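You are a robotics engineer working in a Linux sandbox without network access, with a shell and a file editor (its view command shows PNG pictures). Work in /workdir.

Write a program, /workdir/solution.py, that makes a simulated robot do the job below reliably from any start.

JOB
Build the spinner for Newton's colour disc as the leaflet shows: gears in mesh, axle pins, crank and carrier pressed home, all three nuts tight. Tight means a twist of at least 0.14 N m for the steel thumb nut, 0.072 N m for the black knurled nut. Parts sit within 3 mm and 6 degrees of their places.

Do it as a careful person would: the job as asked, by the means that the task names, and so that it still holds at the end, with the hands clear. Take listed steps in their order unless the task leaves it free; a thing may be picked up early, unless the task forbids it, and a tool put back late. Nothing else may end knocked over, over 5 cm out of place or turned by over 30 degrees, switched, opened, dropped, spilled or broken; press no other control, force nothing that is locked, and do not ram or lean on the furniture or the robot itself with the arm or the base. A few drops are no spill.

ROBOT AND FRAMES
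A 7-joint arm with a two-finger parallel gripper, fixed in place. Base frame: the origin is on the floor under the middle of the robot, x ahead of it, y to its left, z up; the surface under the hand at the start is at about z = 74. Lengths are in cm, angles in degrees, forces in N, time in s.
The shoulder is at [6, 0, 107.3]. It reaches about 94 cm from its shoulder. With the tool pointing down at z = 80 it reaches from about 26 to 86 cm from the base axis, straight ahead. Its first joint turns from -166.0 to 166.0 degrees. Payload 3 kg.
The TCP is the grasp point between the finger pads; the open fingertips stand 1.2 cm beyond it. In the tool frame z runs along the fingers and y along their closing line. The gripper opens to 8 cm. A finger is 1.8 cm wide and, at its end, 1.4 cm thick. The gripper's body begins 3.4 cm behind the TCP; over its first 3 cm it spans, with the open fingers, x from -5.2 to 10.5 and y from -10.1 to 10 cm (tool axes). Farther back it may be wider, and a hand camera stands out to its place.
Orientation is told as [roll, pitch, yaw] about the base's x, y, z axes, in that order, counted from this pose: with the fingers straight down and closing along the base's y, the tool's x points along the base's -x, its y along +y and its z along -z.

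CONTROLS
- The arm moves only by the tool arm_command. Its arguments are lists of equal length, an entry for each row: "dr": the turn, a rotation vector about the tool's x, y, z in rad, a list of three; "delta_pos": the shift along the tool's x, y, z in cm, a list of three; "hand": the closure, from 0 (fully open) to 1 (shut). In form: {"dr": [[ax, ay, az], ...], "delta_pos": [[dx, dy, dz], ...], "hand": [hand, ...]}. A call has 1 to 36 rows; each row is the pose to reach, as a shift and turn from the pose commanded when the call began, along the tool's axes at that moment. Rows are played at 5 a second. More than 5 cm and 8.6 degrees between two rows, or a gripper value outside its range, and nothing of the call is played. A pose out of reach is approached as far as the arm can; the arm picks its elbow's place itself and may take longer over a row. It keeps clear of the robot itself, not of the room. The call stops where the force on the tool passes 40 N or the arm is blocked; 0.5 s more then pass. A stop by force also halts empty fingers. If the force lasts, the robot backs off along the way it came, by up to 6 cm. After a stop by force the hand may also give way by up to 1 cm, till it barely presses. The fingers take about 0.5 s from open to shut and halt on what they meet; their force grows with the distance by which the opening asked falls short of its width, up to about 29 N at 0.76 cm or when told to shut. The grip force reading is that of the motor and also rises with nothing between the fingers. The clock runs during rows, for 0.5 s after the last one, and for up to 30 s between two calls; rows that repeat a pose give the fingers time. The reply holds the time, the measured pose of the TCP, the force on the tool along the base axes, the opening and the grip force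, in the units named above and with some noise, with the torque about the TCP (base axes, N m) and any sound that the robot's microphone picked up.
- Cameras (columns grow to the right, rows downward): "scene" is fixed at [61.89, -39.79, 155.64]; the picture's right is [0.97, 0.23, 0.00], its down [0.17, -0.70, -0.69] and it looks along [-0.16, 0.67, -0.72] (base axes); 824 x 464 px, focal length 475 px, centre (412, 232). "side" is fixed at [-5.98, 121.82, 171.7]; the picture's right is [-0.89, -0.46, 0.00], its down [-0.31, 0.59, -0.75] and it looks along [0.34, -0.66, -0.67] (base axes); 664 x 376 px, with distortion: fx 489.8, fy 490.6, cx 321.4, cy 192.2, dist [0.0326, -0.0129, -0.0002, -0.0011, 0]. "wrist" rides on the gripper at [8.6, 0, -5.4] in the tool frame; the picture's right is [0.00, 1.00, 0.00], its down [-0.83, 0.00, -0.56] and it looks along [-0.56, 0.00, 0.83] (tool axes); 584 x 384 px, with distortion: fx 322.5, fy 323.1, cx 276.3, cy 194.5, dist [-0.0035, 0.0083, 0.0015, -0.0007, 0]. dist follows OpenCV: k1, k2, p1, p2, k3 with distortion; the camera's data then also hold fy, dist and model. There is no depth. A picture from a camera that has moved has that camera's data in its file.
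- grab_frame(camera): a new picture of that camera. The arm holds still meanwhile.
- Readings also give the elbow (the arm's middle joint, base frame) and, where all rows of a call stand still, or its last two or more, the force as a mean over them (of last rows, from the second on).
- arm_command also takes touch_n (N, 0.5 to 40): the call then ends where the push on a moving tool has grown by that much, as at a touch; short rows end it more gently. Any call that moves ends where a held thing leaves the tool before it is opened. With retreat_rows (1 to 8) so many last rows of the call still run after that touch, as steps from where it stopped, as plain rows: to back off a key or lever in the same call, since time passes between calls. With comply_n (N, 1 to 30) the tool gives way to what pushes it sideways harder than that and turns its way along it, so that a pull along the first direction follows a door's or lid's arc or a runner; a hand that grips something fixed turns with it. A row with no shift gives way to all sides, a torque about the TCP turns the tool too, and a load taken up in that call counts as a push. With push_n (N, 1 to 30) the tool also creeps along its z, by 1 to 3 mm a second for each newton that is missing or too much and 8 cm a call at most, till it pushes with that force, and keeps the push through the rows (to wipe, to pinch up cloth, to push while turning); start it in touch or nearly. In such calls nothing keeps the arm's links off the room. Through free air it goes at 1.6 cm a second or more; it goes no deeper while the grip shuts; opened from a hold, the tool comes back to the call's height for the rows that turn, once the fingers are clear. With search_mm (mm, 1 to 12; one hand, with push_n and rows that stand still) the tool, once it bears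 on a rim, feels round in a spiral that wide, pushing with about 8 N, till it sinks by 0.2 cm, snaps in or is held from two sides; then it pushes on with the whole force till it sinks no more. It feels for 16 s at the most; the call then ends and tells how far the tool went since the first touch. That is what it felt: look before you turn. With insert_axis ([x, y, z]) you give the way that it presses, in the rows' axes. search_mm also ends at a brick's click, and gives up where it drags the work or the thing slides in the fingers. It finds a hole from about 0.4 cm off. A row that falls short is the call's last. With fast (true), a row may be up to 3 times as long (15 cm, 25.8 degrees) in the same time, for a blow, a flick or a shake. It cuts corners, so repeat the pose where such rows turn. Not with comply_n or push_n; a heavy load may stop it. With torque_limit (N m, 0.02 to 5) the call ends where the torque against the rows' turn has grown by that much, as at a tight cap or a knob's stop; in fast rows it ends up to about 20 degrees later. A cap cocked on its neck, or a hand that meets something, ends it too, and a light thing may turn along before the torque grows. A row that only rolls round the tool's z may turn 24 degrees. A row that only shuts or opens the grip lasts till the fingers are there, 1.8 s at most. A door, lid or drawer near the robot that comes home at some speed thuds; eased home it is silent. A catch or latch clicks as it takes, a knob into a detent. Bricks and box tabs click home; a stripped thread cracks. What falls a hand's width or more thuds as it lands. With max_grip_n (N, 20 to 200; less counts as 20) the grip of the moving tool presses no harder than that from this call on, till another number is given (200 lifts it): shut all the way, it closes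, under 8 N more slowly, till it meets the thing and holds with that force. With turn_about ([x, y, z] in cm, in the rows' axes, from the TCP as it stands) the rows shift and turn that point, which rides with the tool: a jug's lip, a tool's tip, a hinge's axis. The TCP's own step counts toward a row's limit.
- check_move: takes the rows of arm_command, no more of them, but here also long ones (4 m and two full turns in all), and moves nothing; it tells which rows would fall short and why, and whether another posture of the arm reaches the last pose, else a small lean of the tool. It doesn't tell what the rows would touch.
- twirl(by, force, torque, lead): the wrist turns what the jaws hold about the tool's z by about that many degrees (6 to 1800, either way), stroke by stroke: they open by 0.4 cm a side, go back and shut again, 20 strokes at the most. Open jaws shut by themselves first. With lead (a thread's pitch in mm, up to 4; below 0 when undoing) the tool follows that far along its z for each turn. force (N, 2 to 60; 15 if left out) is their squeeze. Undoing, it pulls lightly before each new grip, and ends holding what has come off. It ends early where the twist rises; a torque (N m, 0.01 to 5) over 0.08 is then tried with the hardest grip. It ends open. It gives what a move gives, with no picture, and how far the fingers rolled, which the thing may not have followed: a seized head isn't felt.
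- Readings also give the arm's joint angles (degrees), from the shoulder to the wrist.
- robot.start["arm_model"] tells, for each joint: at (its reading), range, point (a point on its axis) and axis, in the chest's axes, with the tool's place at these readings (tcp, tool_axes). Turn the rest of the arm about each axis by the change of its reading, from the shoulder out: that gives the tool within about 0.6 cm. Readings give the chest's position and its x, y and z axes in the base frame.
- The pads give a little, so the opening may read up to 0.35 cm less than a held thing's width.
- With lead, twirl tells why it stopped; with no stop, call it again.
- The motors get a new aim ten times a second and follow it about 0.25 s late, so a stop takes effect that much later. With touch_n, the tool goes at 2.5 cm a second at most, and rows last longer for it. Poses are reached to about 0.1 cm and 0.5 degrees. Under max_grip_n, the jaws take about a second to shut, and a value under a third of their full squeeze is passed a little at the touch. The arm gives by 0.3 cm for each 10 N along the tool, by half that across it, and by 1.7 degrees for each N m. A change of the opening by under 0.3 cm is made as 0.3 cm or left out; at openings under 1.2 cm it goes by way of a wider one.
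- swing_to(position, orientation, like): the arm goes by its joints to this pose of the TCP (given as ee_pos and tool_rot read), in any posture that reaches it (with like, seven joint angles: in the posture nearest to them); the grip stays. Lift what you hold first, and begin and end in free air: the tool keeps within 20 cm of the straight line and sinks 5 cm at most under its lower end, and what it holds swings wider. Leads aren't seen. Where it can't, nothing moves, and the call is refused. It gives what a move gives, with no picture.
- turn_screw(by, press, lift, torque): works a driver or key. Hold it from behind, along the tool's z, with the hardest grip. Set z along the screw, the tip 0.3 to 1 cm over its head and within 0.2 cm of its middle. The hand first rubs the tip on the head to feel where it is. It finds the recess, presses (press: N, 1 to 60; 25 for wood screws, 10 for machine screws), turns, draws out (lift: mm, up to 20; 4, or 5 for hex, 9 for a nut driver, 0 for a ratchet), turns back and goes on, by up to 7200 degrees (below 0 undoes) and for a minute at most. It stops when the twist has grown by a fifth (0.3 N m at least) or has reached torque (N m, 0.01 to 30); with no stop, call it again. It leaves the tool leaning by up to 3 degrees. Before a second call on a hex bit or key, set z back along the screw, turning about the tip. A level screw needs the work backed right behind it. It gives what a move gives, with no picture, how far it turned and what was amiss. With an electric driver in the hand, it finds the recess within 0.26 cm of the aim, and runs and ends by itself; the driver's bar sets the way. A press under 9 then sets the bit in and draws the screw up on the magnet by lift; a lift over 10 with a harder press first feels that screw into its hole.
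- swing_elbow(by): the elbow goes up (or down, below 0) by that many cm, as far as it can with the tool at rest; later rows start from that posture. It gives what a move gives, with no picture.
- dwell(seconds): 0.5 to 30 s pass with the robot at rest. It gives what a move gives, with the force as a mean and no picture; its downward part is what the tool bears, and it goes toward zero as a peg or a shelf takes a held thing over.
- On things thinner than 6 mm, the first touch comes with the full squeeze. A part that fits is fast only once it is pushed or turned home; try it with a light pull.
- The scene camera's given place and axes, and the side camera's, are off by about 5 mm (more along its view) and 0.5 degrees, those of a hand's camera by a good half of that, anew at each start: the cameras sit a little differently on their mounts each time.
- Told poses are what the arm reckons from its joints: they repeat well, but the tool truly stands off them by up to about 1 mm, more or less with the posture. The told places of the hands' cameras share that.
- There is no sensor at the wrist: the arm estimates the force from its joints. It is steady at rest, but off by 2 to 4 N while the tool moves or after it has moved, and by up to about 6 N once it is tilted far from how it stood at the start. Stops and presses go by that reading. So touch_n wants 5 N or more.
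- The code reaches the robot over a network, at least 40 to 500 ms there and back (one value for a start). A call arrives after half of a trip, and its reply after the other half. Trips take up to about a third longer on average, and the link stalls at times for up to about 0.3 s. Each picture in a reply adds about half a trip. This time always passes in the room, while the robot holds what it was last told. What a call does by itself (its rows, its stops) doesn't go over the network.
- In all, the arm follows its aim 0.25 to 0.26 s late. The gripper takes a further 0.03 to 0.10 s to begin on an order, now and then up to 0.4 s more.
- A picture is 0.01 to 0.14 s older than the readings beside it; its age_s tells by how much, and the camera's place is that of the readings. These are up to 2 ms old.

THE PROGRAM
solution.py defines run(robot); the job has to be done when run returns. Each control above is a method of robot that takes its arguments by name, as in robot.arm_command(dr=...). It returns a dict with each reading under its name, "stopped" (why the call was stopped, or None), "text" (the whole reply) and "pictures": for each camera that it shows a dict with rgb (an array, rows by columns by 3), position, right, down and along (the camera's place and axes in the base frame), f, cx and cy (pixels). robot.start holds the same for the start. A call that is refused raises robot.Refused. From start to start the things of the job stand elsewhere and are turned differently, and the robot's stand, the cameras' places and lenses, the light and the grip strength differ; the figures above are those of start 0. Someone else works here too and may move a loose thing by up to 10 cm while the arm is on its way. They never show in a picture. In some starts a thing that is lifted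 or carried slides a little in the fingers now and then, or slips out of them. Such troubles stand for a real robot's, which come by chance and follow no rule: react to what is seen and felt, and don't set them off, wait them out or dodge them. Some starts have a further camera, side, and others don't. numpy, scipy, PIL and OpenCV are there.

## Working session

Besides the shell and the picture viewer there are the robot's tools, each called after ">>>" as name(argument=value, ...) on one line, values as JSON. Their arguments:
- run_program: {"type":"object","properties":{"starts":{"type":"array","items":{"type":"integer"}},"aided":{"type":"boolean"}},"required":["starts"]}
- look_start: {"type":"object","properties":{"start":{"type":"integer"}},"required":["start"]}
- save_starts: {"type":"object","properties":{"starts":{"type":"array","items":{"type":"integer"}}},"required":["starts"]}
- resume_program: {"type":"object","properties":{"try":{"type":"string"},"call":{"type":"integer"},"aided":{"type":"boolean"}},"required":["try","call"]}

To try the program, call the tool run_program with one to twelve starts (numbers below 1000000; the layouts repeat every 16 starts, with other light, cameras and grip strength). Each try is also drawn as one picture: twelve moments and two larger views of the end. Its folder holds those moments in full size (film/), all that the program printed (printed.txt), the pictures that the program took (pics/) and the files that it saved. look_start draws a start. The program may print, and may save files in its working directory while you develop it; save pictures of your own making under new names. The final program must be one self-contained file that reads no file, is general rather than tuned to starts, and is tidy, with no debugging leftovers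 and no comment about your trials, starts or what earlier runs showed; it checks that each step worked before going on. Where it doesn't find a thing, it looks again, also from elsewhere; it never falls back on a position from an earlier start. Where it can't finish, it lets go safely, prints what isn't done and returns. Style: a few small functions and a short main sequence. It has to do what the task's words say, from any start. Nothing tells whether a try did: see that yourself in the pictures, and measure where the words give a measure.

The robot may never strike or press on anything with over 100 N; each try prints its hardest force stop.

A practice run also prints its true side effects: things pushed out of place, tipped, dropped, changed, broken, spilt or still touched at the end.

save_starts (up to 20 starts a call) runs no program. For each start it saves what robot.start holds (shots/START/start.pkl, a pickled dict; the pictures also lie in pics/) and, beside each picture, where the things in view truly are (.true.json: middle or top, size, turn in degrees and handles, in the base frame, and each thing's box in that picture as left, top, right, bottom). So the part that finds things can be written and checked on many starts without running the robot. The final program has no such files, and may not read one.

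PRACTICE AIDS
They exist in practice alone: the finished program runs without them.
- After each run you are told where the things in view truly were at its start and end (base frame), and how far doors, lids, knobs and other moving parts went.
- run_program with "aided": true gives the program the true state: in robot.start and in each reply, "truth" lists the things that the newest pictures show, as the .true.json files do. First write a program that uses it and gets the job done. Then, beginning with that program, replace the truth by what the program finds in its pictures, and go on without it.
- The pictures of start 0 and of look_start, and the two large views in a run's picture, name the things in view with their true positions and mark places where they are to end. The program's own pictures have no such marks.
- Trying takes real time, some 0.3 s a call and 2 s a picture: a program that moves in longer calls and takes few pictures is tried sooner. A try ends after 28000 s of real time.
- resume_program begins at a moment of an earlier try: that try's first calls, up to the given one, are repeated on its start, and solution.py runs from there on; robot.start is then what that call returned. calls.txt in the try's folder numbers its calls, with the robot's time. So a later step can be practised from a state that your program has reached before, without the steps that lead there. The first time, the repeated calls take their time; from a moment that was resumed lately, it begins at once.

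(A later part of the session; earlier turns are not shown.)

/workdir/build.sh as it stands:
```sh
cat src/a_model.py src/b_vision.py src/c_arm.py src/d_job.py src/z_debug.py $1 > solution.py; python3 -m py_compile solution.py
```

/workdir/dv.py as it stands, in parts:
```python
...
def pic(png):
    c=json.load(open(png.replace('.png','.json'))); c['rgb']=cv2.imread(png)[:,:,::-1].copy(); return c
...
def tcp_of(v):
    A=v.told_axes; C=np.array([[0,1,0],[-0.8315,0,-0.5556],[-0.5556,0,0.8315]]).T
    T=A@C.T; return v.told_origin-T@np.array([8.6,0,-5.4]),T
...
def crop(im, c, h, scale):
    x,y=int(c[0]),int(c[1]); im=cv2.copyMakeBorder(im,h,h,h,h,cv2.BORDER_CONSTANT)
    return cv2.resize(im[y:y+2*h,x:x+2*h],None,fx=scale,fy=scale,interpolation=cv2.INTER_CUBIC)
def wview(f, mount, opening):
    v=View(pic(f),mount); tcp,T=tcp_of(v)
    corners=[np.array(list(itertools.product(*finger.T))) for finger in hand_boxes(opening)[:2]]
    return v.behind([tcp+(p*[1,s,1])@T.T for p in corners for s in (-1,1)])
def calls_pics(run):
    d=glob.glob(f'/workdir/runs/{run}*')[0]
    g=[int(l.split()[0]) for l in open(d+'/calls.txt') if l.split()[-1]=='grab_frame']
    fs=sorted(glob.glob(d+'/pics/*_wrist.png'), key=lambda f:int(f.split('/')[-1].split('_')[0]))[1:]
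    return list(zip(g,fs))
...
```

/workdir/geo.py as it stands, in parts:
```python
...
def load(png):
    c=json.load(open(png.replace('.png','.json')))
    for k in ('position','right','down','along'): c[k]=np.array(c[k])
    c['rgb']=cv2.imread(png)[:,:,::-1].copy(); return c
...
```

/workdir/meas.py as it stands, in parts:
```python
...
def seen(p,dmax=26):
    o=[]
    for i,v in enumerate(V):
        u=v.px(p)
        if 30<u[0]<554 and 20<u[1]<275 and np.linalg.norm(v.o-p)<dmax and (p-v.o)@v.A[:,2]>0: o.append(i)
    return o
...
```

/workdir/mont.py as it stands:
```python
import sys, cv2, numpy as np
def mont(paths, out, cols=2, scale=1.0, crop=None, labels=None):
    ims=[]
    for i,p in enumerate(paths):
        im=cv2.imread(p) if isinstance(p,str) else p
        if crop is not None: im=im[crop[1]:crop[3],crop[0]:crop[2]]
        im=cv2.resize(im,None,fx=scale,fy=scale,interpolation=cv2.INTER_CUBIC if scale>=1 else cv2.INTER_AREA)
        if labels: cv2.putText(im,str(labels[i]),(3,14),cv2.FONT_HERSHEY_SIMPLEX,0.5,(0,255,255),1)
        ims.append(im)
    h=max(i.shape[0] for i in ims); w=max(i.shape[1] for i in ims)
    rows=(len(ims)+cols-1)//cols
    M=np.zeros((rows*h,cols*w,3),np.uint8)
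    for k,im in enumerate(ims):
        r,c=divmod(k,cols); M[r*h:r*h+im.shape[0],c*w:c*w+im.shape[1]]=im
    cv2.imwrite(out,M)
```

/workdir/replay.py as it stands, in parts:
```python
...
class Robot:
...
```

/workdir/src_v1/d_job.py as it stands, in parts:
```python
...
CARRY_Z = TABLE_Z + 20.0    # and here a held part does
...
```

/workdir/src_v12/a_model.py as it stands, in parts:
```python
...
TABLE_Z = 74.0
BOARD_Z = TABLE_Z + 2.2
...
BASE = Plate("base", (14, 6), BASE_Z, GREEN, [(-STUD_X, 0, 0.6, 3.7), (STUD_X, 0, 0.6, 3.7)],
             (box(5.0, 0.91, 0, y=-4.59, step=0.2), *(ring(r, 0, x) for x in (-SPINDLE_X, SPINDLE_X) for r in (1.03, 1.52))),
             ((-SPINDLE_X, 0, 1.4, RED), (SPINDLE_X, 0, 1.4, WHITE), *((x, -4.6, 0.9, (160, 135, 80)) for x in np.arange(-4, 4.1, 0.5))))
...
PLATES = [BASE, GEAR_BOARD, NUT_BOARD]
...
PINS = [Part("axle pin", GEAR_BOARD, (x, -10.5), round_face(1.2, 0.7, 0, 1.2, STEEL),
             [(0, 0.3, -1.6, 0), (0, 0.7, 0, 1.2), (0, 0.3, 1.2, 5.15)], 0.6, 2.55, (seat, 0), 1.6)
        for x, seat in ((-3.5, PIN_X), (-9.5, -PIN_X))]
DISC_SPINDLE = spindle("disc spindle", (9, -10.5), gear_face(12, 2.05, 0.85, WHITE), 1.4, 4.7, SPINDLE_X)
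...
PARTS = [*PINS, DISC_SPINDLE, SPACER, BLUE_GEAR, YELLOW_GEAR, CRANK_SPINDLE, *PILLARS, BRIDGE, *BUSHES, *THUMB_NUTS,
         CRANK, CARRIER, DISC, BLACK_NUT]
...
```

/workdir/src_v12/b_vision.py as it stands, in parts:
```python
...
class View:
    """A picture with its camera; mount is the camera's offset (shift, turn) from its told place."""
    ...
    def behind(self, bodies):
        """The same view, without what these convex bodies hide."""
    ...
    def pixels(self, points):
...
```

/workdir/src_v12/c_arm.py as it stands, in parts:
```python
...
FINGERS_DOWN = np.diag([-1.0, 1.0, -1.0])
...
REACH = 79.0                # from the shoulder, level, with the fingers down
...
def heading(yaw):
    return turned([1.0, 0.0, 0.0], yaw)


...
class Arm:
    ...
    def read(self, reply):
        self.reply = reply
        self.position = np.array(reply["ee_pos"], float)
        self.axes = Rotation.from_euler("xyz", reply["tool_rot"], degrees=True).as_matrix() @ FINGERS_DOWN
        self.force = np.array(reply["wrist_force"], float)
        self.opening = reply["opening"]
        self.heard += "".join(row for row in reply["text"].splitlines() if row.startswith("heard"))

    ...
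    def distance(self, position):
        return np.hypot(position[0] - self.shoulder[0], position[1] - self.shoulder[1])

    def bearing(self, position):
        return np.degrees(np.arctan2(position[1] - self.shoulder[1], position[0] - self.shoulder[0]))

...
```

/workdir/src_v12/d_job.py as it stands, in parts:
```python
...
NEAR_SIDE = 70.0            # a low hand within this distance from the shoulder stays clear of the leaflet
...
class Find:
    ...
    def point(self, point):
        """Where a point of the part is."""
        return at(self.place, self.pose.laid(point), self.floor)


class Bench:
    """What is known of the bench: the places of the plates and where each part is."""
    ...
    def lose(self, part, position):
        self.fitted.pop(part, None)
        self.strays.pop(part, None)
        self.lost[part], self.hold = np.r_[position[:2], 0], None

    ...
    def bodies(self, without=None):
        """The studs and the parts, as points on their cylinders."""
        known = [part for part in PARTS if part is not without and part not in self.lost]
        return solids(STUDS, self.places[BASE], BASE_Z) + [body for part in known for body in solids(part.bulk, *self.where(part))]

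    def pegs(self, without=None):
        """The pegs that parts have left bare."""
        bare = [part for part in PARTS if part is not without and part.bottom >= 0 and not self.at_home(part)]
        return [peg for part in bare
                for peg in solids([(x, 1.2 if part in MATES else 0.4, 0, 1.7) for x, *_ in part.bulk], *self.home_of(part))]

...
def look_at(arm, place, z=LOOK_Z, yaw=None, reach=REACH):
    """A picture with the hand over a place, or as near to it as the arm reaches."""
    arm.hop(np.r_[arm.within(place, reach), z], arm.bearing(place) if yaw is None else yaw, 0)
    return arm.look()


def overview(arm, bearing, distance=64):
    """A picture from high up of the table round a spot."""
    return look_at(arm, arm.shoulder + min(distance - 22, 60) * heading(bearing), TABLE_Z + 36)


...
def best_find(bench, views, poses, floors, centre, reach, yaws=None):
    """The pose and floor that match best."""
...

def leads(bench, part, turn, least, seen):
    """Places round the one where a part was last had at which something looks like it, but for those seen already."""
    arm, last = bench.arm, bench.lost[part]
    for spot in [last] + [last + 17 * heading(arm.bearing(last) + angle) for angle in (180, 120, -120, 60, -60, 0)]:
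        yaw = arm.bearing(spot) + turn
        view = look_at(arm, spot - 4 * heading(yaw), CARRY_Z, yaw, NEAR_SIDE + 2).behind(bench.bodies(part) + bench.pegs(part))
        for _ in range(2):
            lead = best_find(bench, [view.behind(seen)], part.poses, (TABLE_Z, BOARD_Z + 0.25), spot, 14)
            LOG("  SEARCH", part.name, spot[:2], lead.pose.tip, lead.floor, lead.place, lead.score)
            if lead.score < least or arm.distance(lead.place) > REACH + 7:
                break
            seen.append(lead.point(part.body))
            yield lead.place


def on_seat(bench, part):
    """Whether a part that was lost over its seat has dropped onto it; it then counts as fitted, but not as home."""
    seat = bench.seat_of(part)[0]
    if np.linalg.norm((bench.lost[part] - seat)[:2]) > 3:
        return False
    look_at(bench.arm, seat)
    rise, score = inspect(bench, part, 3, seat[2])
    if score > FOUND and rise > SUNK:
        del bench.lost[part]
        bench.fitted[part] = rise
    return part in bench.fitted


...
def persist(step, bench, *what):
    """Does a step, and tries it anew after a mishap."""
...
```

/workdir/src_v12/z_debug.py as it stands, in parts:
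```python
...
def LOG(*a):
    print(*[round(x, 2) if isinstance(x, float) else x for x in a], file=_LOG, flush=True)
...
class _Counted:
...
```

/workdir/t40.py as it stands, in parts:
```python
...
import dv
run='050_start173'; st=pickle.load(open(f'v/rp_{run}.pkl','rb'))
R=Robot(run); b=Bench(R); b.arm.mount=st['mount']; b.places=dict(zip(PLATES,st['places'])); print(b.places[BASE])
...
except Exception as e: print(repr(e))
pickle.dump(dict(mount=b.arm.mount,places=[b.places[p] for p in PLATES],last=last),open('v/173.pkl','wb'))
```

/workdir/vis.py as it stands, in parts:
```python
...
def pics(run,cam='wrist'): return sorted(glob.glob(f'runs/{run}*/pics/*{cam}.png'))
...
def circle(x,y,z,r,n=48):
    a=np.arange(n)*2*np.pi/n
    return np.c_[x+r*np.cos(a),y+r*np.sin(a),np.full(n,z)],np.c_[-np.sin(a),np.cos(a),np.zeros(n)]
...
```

```bash
cd /workdir; cat > t41.py <<'E'
from dv import *
run='050_start173'; st=pickle.load(open('v/173.pkl','rb')); p=np.array([52.9,43.5,75.7]); ims=[]
for c,f in calls_pics(run):
    if c in (77,79,81,83,129,131,134,136):
        v=wview(f,st['mount'],8.0); u=v.pixels([p])[0]; r=int(7*322/np.linalg.norm(v.origin-p))
        im=crop(np.clip(v.image[:,:,::-1]*1.2,0,255).astype(np.uint8),u,r,1); im=cv2.resize(im,(320,320),interpolation=cv2.INTER_CUBIC); cv2.putText(im,f'#{c}',(3,14),0,0.5,(255,255,255)); ims.append(im)
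cv2.imwrite('v/p173.png',np.vstack([np.hstack(ims[:4]),np.hstack(ims[4:])]))
E
python3 t41.py
```

```text
Traceback (most recent call last):
  File "/workdir/t41.py", line 6, in <module>
    im=crop(np.clip(v.image[:,:,::-1]*1.2,0,255).astype(np.uint8),u,r,1); im=cv2.resize(im,(320,320),interpolation=cv2.INTER_CUBIC); cv2.putText(im,f'#{c}',(3,14),0,0.5,(255,255,255)); ims.append(im)
  File "/workdir/dv.py", line 36, in crop
    return cv2.resize(im[y:y+2*h,x:x+2*h],None,fx=scale,fy=scale,interpolation=cv2.INTER_CUBIC)
           ~~~~~~~~~~^^^^^^^^^^^^^^^^^^^^^^^^^^^^^^^^^^^^^^^^^^^^^^^^^^^^^^^^^^^^^^^^^^^^^^^^^^
cv2.error: OpenCV(4.12.0) /io/opencv/modules/imgproc/src/resize.cpp:4208: error: (-215:Assertion failed) !ssize.empty() in function 'resize'
```

View /workdir/v/p173.png

```text
The path /workdir/v/p173.png does not exist. Please provide a valid path.
```

```bash
cd /workdir; cat > t41.py <<'E'
from dv import *
run='050_start173'; st=pickle.load(open('v/173.pkl','rb')); p=np.array([52.9,43.5,75.7]); ims=[]
for c,f in calls_pics(run):
    if c in (79,81,83,131,134,136):
        v=wview(f,st['mount'],8.0); u=v.pixels([p])[0]
        im=np.clip(v.image[:,:,::-1]*1.2,0,255).astype(np.uint8).copy(); cv2.circle(im,tuple(int(a) for a in u),70,(0,0,255)); cv2.putText(im,f'#{c}',(3,14),0,0.5,(255,255,255)); ims.append(im)
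cv2.imwrite('v/p173.png',cv2.resize(np.vstack([np.hstack(ims[:3]),np.hstack(ims[3:])]),None,fx=0.85,fy=0.85,interpolation=cv2.INTER_AREA))
E
python3 t41.py
```

```text
(no output)
```

View /workdir/v/p173.png

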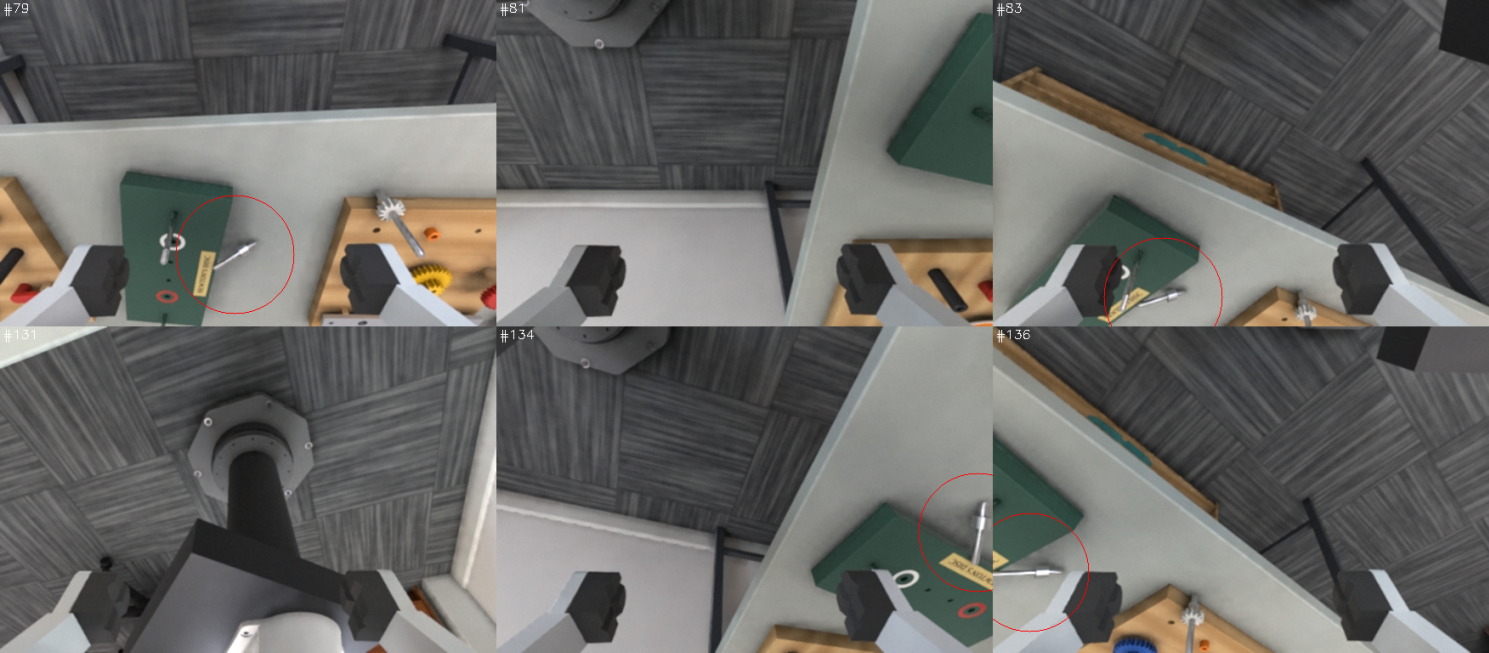

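```bash
cd /workdir; cat > t42.py <<'E'
from dv import *
run='050_start173'
T={int(l.split()[0]):l.split()[1] for l in open(f'runs/{run}/calls.txt')}
for c,f in calls_pics(run):
    if c>40:
        tcp,A=tcp_of(View(pic(f))); yaw=Rotation.from_matrix(A@FINGERS_DOWN).as_euler('xyz',degrees=True)[2]
        print(c,T[c],np.round(tcp,1),round(yaw),end=' | ')
E
python3 t42.py; echo; sed -n 60,77p runs/050_start173/calls.txt | tr '\n' ';'
```

```text
42 119.1 [42.7 58.1 89.6] 101 | 44 122.3 [59.4 38.6 89.7] 125 | 58 145.6 [ 42.6  25.4 110.2] 35 | 60 150.2 [29.2 62.1 89.7] 117 | 77 173.4 [49.3 39.9 94.1] 43 | 79 179.1 [36.8 28.4 94.1] 43 | 81 186.6 [37.5 18.8 91.6] -44 | 83 191.3 [37.5 18.9 91.6] 76 | 85 196.0 [37.5 18.8 91.6] -164 | 88 223.8 [35.1 21.1 91.6] -39 | 90 228.4 [35.1 21.1 91.6] 81 | 92 233.0 [35.1 21.1 91.6] -159 | 94 253.8 [33.9 44.3 94.1] 58 | 96 260.1 [52.4 24.2 94.1] 28 | 98 267.4 [53.3 12.4 91.6] -60 | 100 272.1 [53.3 12.4 91.7] 60 | 102 276.6 [53.3 12.4 91.7] 180 | 104 301.8 [46.2 56.  94.1] 54 | 106 309.1 [65.1 35.6 94.1] 31 | 108 315.6 [58.9 48.8 94.1] 43 | 110 323.2 [55.  39.7 94.2] 133 | 112 332.9 [44.9 34.  91.6] -34 | 114 337.6 [44.9 34.1 91.6] 86 | 116 342.3 [44.9 34.  91.7] -154 | 119 381.1 [49.7 29.  91.6] -41 | 121 385.8 [49.8 29.  91.7] 79 | 123 390.5 [49.8 28.9 91.6] -161 | 125 423.6 [42.5 28.1 94.1] 133 | 127 433.1 [32.5 24.3 91.6] -32 | 129 437.8 [32.5 24.4 91.6] 88 | 131 442.5 [32.4 24.4 91.6] -152 | 134 471.2 [30.7 26.1 91.6] -28 | 136 475.9 [30.7 26.2 91.6] 92 | 138 480.6 [30.6 26.1 91.6] -148 | 140 500.1 [39.5 45.5 94.1] 148 | 143 510.9 [37.2 33.7 91.6] -27 | 145 515.7 [37.1 33.7 91.6] 92 | 147 520.4 [37.1 33.7 91.6] -148 | 150 548.8 [24.9 41.1 91.6] -10 | 152 553.5 [24.8 41.1 91.6] 111 | 154 558.2 [24.8 41.1 91.6] -130 | 156 578.6 [57.8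 22.5 94.2] 118 | 159 589.4 [52.  13.5 91.6] -58 | 161 594.1 [52.  13.6 91.7] 62 | 163 598.8 [52.  13.5 91.7] -178 | 166 625.8 [56.2 14.6 91.7] -59 | 168 630.5 [56.2 14.6 91.6] 61 | 170 635.2 [56.2 14.6 91.6] -179 | 172 668.7 [51.1 56.  94.1] 145 | 174 675.8 [69.6 33.7 94.2] 121 | 176 684.6 [66.6 38.8 91.7] -42 | 178 689.2 [66.6 38.8 91.7] 78 | 180 693.9 [66.7 38.8 91.6] -162 | 183 732.2 [65.4 40.7 91.7] -40 | 185 736.9 [65.4 40.8 91.7] 79 | 187 741.6 [65.4 40.7 91.6] -161 | 189 774.9 [61.3 46.1 94.1] 133 | 192 784.2 [63.5 43.3 91.6] -38 | 194 788.7 [63.6 43.3 91.7] 82 | 196 793.2 [63.5 43.3 91.7] -158 | 199 831.4 [51.3 56.  91.6] -24 | 201 835.9 [51.3 56.  91.6] 96 | 203 840.6 [51.3 56.  91.6] -144 | 206 877.5 [ 40.3  24.2 110.1] 35 | 
60 150.2 s grab_frame;61 152.5 s arm_command;62 153.3 s arm_command;63 154.2 s arm_command;64 155.1 s arm_command;65 155.9 s arm_command;66 158.4 s arm_command;67 159.3 s arm_command;68 160.2 s arm_command;69 161.0 s arm_command;70 162.1 s arm_command;71 163.5 s arm_command;72 167.2 s arm_command;73 168.6 s arm_command;74 169.8 s arm_command;75 170.9 s arm_command;76 173.3 s arm_command;77 173.4 s grab_frame;
```

```bash
cd /workdir; cat > t43.py <<'E'
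from replay import *
import time
run='050_start173'; st=pickle.load(open('v/173.pkl','rb'))
R=Robot(run); b=Bench(R); b.arm.mount=st['mount']; b.places=dict(zip(PLATES,st['places'])); b.strays[DISC_SPINDLE]=(np.array([34.41,49.6,4.5]),TABLE_Z+1.7)
part=PINS[0]; b.lose(part,st['last']); last=b.lost[part]; pics=dict(R.pics); vs=[]
for c in (77,110):
    v=wview(pics[c],st['mount'],8.0).behind(b.bodies(part)+b.pegs(part)); vs.append(v)
    for pose in part.poses+part.leaning:
        t=time.time(); f=best_find(b,[v],[pose],(TABLE_Z,BOARD_Z+0.25) if pose in part.poses else [TABLE_Z],last,14); print(c,pose.tip,f.floor,f.place,round(f.score,2),f'{time.time()-t:.1f}s')
for pose in part.poses+part.leaning:
    t=time.time(); f=best_find(b,vs,[pose],(TABLE_Z,BOARD_Z+0.25) if pose in part.poses else [TABLE_Z],last,14); print('both',pose.tip,f.floor,f.place,round(f.score,2),f'{time.time()-t:.1f}s')
    f=best_find(b,vs,[pose],(TABLE_Z,BOARD_Z+0.25) if pose in part.poses else [TABLE_Z],last,4); print('  near',pose.tip,f.floor,f.place,round(f.score,2))
E
timeout 400 python3 t43.py
```

```text
77 0 74.0 [56.93 43.64  0.  ] 0.36 0.1s
77 96 74.0 [ 54.83  43.79 345.  ] 0.41 3.9s
77 55 74.0 [ 53.18  43.19 315.  ] 0.44 1.7s
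77 75 74.0 [ 53.63  43.49 337.5 ] 0.45 1.8s
77 115 74.0 [53.78 43.34  0.  ] 0.45 1.6s
77 133 74.0 [54.53 42.89  0.  ] 0.43 1.6s
110 0 76.45 [51.53 28.79  0.  ] 0.31 0.1s
110 96 74.0 [ 45.83  32.84 112.5 ] 0.33 3.4s
110 55 74.0 [ 53.48  43.04 330.  ] 0.51 1.7s
110 75 74.0 [58.58 44.99 15.  ] 0.36 1.8s
110 115 74.0 [ 45.23  34.49 112.5 ] 0.43 1.9s
110 133 74.0 [ 53.33  43.19 142.5 ] 0.49 1.6s
both 0 76.45 [55.58 42.89  0.  ] 0.19 0.1s
  near 0 76.45 [55.71 42.82  0.  ] 0.19
both 96 74.0 [ 41.18  49.49 202.5 ] 0.3 6.8s
  near 96 74.0 [ 54.22  43.62 345.  ] 0.26
both 55 74.0 [ 53.48  42.89 322.5 ] 0.41 3.5s
  near 55 74.0 [ 53.54  42.93 322.5 ] 0.43
both 75 74.0 [ 53.63  43.49 337.5 ] 0.33 3.5s
  near 75 74.0 [ 53.65  43.5  337.5 ] 0.36
both 115 74.0 [53.33 43.64  0.  ] 0.32 3.1s
  near 115 74.0 [53.42 43.62  0.  ] 0.31
both 133 74.0 [ 53.33  43.34 150.  ] 0.39 3.1s
  near 133 74.0 [ 53.42  43.28 150.  ] 0.38
```

```bash
cd /workdir; python3 - <<'E'
p='src/d_job.py'; s=open(p).read()
old=s[s.index("def leads(bench"):s.index("def on_seat(")]
new='''def leads(bench, part, turn, least, seen):
    """The place where a part was last had, and those round it at which something looks like it, but for those seen already."""
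    arm, last = bench.arm, bench.lost[part]
    for spot in [last] + [last + 17 * heading(arm.bearing(last) + angle) for angle in (180, 120, -120, 60, -60, 0)]:
        yaw = arm.bearing(spot) + turn
        view = look_at(arm, spot - 4 * heading(yaw), CARRY_Z, yaw, NEAR_SIDE + 2).behind(bench.bodies(part) + bench.pegs(part))
        level, leaning = (part.poses, (TABLE_Z, BOARD_Z + 0.25)), (part.leaning, [TABLE_Z])
        for poses, floors in [level, leaning] if part.leaning and spot is last else [level]:
            for _ in range(2):
                lead = best_find(bench, [view.behind(seen)], poses, floors, spot, 14)
                LOG("  SEARCH", part.name, spot[:2], lead.pose.tip, lead.floor, lead.place, lead.score)
                if lead.score < least or arm.distance(lead.place) > REACH + 7:
                    break
                seen.append(lead.point(part.body))
                yield lead.place
        if spot is last and not turn:
            yield last


'''
s=s.replace(old,new); open(p,'w').write(s)
E
cat > x14.py <<'E'

def run(robot):
    robot = _Counted(robot); bench = Bench(robot)
    bench.arm.mount = np.array(MOUNT); bench.places = dict(zip(PLATES, map(np.array, PLACES)))
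    bench.strays[DISC_SPINDLE] = (np.array([34.41, 49.6, 4.5]), TABLE_Z + 1.7); bench.lose(PINS[0], np.array(LAST))
    try:
        for part in PARTS[:3]:
            persist(fit, bench, part)
    except Exception:
        import traceback; LOG(traceback.format_exc()[-1500:]); print("CRASH")
    overview(bench.arm, bench.arm.bearing(bench.places[BASE]))
E
python3 - >> x14.py <<'E'
import pickle
st=pickle.load(open('/workdir/v/173.pkl','rb')); print('MOUNT =',st['mount'].tolist()); print('PLACES =',[p.tolist() for p in st['places']]); print('LAST =',st['last'].tolist())
E
tail -3 x14.py; sh build.sh x14.py
```

```text
MOUNT = [-0.05194868147861213, -0.010374944033453867, 0.33683474257438256, -0.0015219175911098635, 0.004073948381220882, 0.009301678940925064]
PLACES = [[60.28103334963244, 38.413217026599284, 211.21679872302332], [39.458832384337065, 66.4983624659217, 311.5132046612986], [78.88088361009876, 19.167880961856067, 315.98041251951133]]
LAST = [52.27908123246309, 42.589310093631546, 94.12450732031084]
```

>>> resume_program(try="050_start173", call=75, aided=true)

```text
start 173: the program ran to its end; ended at 833 s after 210 calls; force stops 0; side effects: none; picture: runs/052_start173/film.png
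truly, at the start (base frame, cm): spinner base middle [69.1, 44.1, 78.6], turned -151.0 degrees; pillar middle [70.2, 21.9, 78.5], turned -134.0 degrees; flanged bush middle [78.8, 13.6, 76.9], turned -134.0 degrees; pillar middle [74.5, 17.7, 78.5], turned -134.0 degrees; flanged bush middle [83.2, 9.4, 76.9], turned -134.0 degrees; orange spacer middle [33.2, 57.6, 76.7], turned -138.0 degrees; crank spindle middle [31.5, 70.8, 79.1], turned -48.0 degrees; disc spindle middle [34.4, 49.6, 78.7], turned 167.0 degrees; blue double gear middle [42.8, 58.1, 77.9], turned -48.0 degrees; yellow double gear middle [37.9, 65.1, 77.9], turned -48.0 degrees; bridge bar middle [45.7, 72.1, 77.5], turned -48.0 degrees; colour disc middle [88.3, 19.8, 77.8], turned -134.0 degrees; axle pin middle [25.2, 66.6, 78.0], turned -138.0 degrees; steel thumb nut middle [65.7, 17.2, 76.9], turned -134.0 degrees; axle pin middle [29.2, 62.1, 78.0], turned -138.0 degrees; steel thumb nut middle [70.0, 13.0, 76.9], turned -134.0 degrees
truly, at the end (base frame, cm): spinner base middle [60.4, 38.3, 78.6], turned -148.0 degrees; pillar middle [70.2, 21.9, 78.5], turned -134.0 degrees; flanged bush middle [78.8, 13.6, 76.9], turned -134.0 degrees; pillar middle [74.5, 17.7, 78.5], turned -134.0 degrees; flanged bush middle [83.2, 9.4, 76.9], turned -134.0 degrees; orange spacer middle [33.2, 57.6, 76.7], turned -138.0 degrees; crank spindle middle [31.5, 70.8, 79.1], turned -48.0 degrees; disc spindle middle [55.2, 35.2, 79.6], turned 135.0 degrees; blue double gear middle [42.8, 58.1, 77.9], turned -48.0 degrees; yellow double gear middle [37.9, 65.1, 77.9], turned -48.0 degrees; bridge bar middle [45.8, 72.1, 77.5], turned -48.0 degrees; colour disc middle [88.3, 19.8, 77.8], turned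 -134.0 degrees; axle pin middle [62.1, 39.4, 78.5], turned -163.0 degrees; steel thumb nut middle [65.7, 17.2, 76.9], turned -134.0 degrees; axle pin middle [58.7, 37.3, 78.5], turned -76.0 degrees; steel thumb nut middle [70.0, 13.0, 76.9], turned -134.0 degrees
```

```bash
cd /workdir; cut -c1-230 runs/052_start173/log.txt | grep -v "^    base\|^    gear board\|^    nut board" | head -50
cat > t44.py <<'E'
from dv import *
rows=[]
for run,t in (('050_start163',502),('050_start166',917),('050_start168',587)):
    L=[l.split() for l in open(f'runs/{run}/calls.txt')]; T={int(l[0]):float(l[1]) for l in L}
    print(run,[(l[0],l[1],l[-1][:4]) for l in L if t-12<float(l[1])<t+12])
    cp=calls_pics(run); k=max(i for i,(c,f) in enumerate(cp) if T[c]<t)
    ims=[]
    for c,f in cp[k:k+3]:
        im=cv2.imread(f); cv2.putText(im,f'{run[-3:]} #{c} {T[c]}',(3,14),0,0.5,(255,255,255)); ims.append(im)
    rows.append(np.hstack(ims))
cv2.imwrite('v/m050.png',cv2.resize(np.vstack(rows),None,fx=0.8,fy=0.8,interpolation=cv2.INTER_AREA))
E
python3 t44.py
```

```text
== axle pin #0 t=170.9
  SEARCH axle pin [52.28 42.59] 96 74.0 [ 46.58  33.74 105.  ] 0.39
    examine [ 46.15  33.65 102.  ] | 0: +0.00 0.09 | 96: +1.80 0.18 | 55: +0.00 0.15 | 75: +0.45 0.18 | 115: +1.35 0.16 | 133: +0.00 0.15  TRUE [25.2, 66.6, 78.0] tilt 0 [52.9, 43.5, 75.7] tilt 63
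  SEARCH axle pin [52.28 42.59] 96 74.0 [ 54.23  43.64 345.  ] 0.39
  SEARCH axle pin [52.28 42.59] 55 74.0 [ 53.03  43.04 322.5 ] 0.47
    examine [ 53.37  43.22 330.  ] | 0: +0.90 0.15 | 96: +1.80 0.33 | 55: +0.00 0.40 | 75: +0.45 0.40 | 115: +1.80 0.26 | 133: +0.00 0.25  TRUE [25.2, 66.6, 78.0] tilt 0 [52.9, 43.5, 75.7] tilt 63
  SEARCH axle pin [52.28 42.59] 75 74.0 [ 40.73  48.89 210.  ] 0.39
    examine [ 40.02  48.97 207.  ] | 0: +0.00 0.08 | 96: +0.00 0.21 | 55: +0.45 0.13 | 75: +0.45 0.21 | 115: +0.00 0.19 | 133: +0.00 0.13  TRUE [25.2, 66.6, 78.0] tilt 0 [52.9, 43.5, 75.7] tilt 63
    examine [ 53.49  43.26 331.5 ] | 0: +2.20 0.14 | 96: +0.00 0.26 | 55: +0.00 0.41 | 75: +0.45 0.41 | 115: +2.20 0.27 | 133: +0.00 0.25  TRUE [25.2, 66.6, 78.0] tilt 0 [52.9, 43.5, 75.7] tilt 63
  SEARCH axle pin [39.77 31.08] 0 74.0 [37.67 18.78  0.  ] 0.43
    examine [36.57 19.9  42.  ] | 0: +0.00 0.03 | 96: +4.05 0.21  TRUE [25.2, 66.6, 78.0] tilt 0 [52.9, 43.5, 75.7] tilt 63
  SEARCH axle pin [39.77 31.08] 0 74.0 [34.82 20.88  0.  ] 0.42
    examine [ 32.92  24.24 225.  ] | 0: +4.05 0.12 | 96: +0.00 0.14  TRUE [25.2, 66.6, 78.0] tilt 0 [52.9, 43.5, 75.7] tilt 63
  SEARCH axle pin [36.06 47.67] 0 74.0 [42.21 50.67  0.  ] 0.35
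  SEARCH axle pin [55.99 26.  ] 96 74.0 [53.44 12.35 45.  ] 0.39
  SEARCH axle pin [48.57 59.18] 96 74.0 [46.02 54.53 60.  ] 0.28
  SEARCH axle pin [68.5  37.51] 96 74.0 [56.5  43.96 15.  ] 0.37
  SEARCH axle pin [64.79 54.1 ] 96 74.0 [57.59 64.3  52.5 ] 0.38
  SEARCH axle pin [52.28 42.59] 96 74.0 [ 51.08  41.09 225.  ] 0.37
    examine [ 53.36  43.15 328.5 ] | 0: +0.00 0.11 | 96: +1.80 0.32 | 55: +0.00 0.37 | 75: +0.45 0.43 | 115: +1.80 0.28 | 133: +0.00 0.21  TRUE [25.2, 66.6, 78.0] tilt 0 [52.9, 43.5, 75.7] tilt 63
  lift merit 25 cost 10 turn 0
  scoop [ 0.12 -0.01  0.06] 0.5 of 0.6 yaw 103 lean 0 #71 t=535.6 
  carry 20 [80 80 81 82 82 82 81 80 80 80 80 81 80 80 80 80 80 80 80 81]
  lay [63.85 40.48 78.05] -179.9 0.5 merit 66 margin 5.0
  lower [ 0.16 -0.21  1.5 ] [-1.4  1.4  1.3] #74 t=545.6 stop 14: touch
    examine [ 60.54  38.06 217.5 ] | 0: +2.70 0.10 | 96: +2.70 0.59 | 55: +0.90 0.29 | 75: +2.20 0.42 | 115: +1.35 0.45 | 133: +2.70 0.28  TRUE [25.2, 66.6, 78.0] tilt 0 [61.0, 38.4, 77.3] tilt 96
  way up -6.27 -177.4 True
  lift merit 23 cost 0 turn 0
  scoop [0.01 0.02 0.64] 0.45 of 0.6 yaw -177 lean 0 #92 t=606.4 
  carry 2 [80 81]
  lay [59.41 37.44 78.19] -179.97 0.45 merit 64 margin 5.0
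  lower [ 0.04 -0.01  1.47] [-0.7  0.6  2.3] #95 t=612.5 stop 15: touch
    examine [ 60.94  38.7  214.5 ] | 0: +2.70 0.13 | 96: +2.70 0.58 | 55: +0.45 0.29 | 75: +2.70 0.42 | 115: +1.35 0.46 | 133: +2.70 0.27  TRUE [25.2, 66.6, 78.0] tilt 0 [61.4, 39.0, 77.3] tilt 96
  way up 20.9 179.34 True
  scoop [0.02 0.06 0.09] 0.49 of 0.6 yaw 179 lean 45 #115 t=679.3 
  carry 23 [84 83 81 81 83 83 82 82 83 83 83 83 84 85 85 85 85 85 85 87 89 86 84]
  set down True [29.19 60.89 79.72] yaw 15 lean -51 0.49 [18.78]
  lower [-0.01 -0.03  1.72] [-1.   1.8 -1. ] #124 t=693.1 stop 4: touch
  search [-2.   1.6 -0.2] #125 t=710.2 went: [-0.32, 0.07, -1.96] | stop 4: it sank and bears again, or is held from two sides [meas]
  lower [-0.28  0.04 -0.23] [-2.8  1.6  0. ] #126 t=711.7 stop 2: touch
  axle pin seen [-0.12  0.03  0.01] 0.56 yaw 47
  grip 0.59 [ 0.   1.4 -0.2] hold([-0.02  0.  ],2.57,-165.0) 30.0 [ 0.    0.   -0.01]
  carry 17 [83 84 84 84 84 84 84 83 83 83 83 83 83 85 88 91 94]
  in hand [-0.  -0.1] rise -0.02 turn 0.00 score 0.30 open 0.59
  lower [-0.03 -0.02  0.46] [-0.9  1.  -0.2] #149 t=745.5 stop 12: touch
  press 15 [ 0.   -0.   -0.03] [-5.7 -1.8 15. ] #150 t=747.6 heard: snap
  seated rise -0.02 score 0.74
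== axle pin #155 t=752.5
  axle pin seen [-0.    0.03 -0.  ] 0.62 yaw 13
  grip 0.59 [-0.4  1.5 -1.3] hold([-0.  0.],2.57,-135.0) 29.5 [ 0.01 -0.01 -0.02]
050_start163 [('323', '490.8', 'arm_'), ('324', '492.0', 'arm_'), ('325', '493.1', 'arm_'), ('326', '493.2', 'grab'), ('327', '495.6', 'arm_'), ('328', '495.7', 'grab'), ('329', '497.8', 'arm_'), ('330', '498.6', 'arm_'), ('331', '501.0', 'arm_'), ('332', '502.0', 'arm_'), ('333', '503.0', 'arm_'), ('334', '504.3', 'arm_'), ('335', '505.8', 'arm_'), ('336', '507.2', 'arm_'), ('337', '507.3', 'grab'), ('338', '509.8', 'arm_'), ('339', '509.9', 'grab')]
050_start166 [('402', '905.9', 'arm_'), ('403', '907.0', 'arm_'), ('404', '908.2', 'arm_'), ('405', '911.0', 'arm_'), ('406', '912.2', 'arm_'), ('407', '913.3', 'arm_'), ('408', '914.4', 'arm_'), ('409', '915.7', 'arm_'), ('410', '917.1', 'arm_'), ('411', '918.6', 'arm_'), ('412', '920.2', 'arm_'), ('413', '922.0', 'arm_'), ('414', '924.1', 'arm_'), ('415', '924.6', 'grab'), ('416', '928.0', 'arm_'), ('417', '928.5', 'grab')]
050_start168 [('326', '575.2', 'arm_'), ('327', '576.3', 'arm_'), ('328', '576.5', 'grab'), ('329', '581.1', 'arm_'), ('330', '581.2', 'grab'), ('331', '584.2', 'arm_'), ('332', '587.0', 'arm_'), ('333', '588.1', 'arm_'), ('334', '589.4', 'arm_'), ('335', '590.7', 'arm_'), ('336', '592.0', 'arm_'), ('337', '592.2', 'grab'), ('338', '594.5', 'arm_'), ('339', '595.4', 'arm_'), ('340', '596.3', 'arm_'), ('341', '597.1', 'arm_'), ('342', '598.0', 'arm_')]
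```

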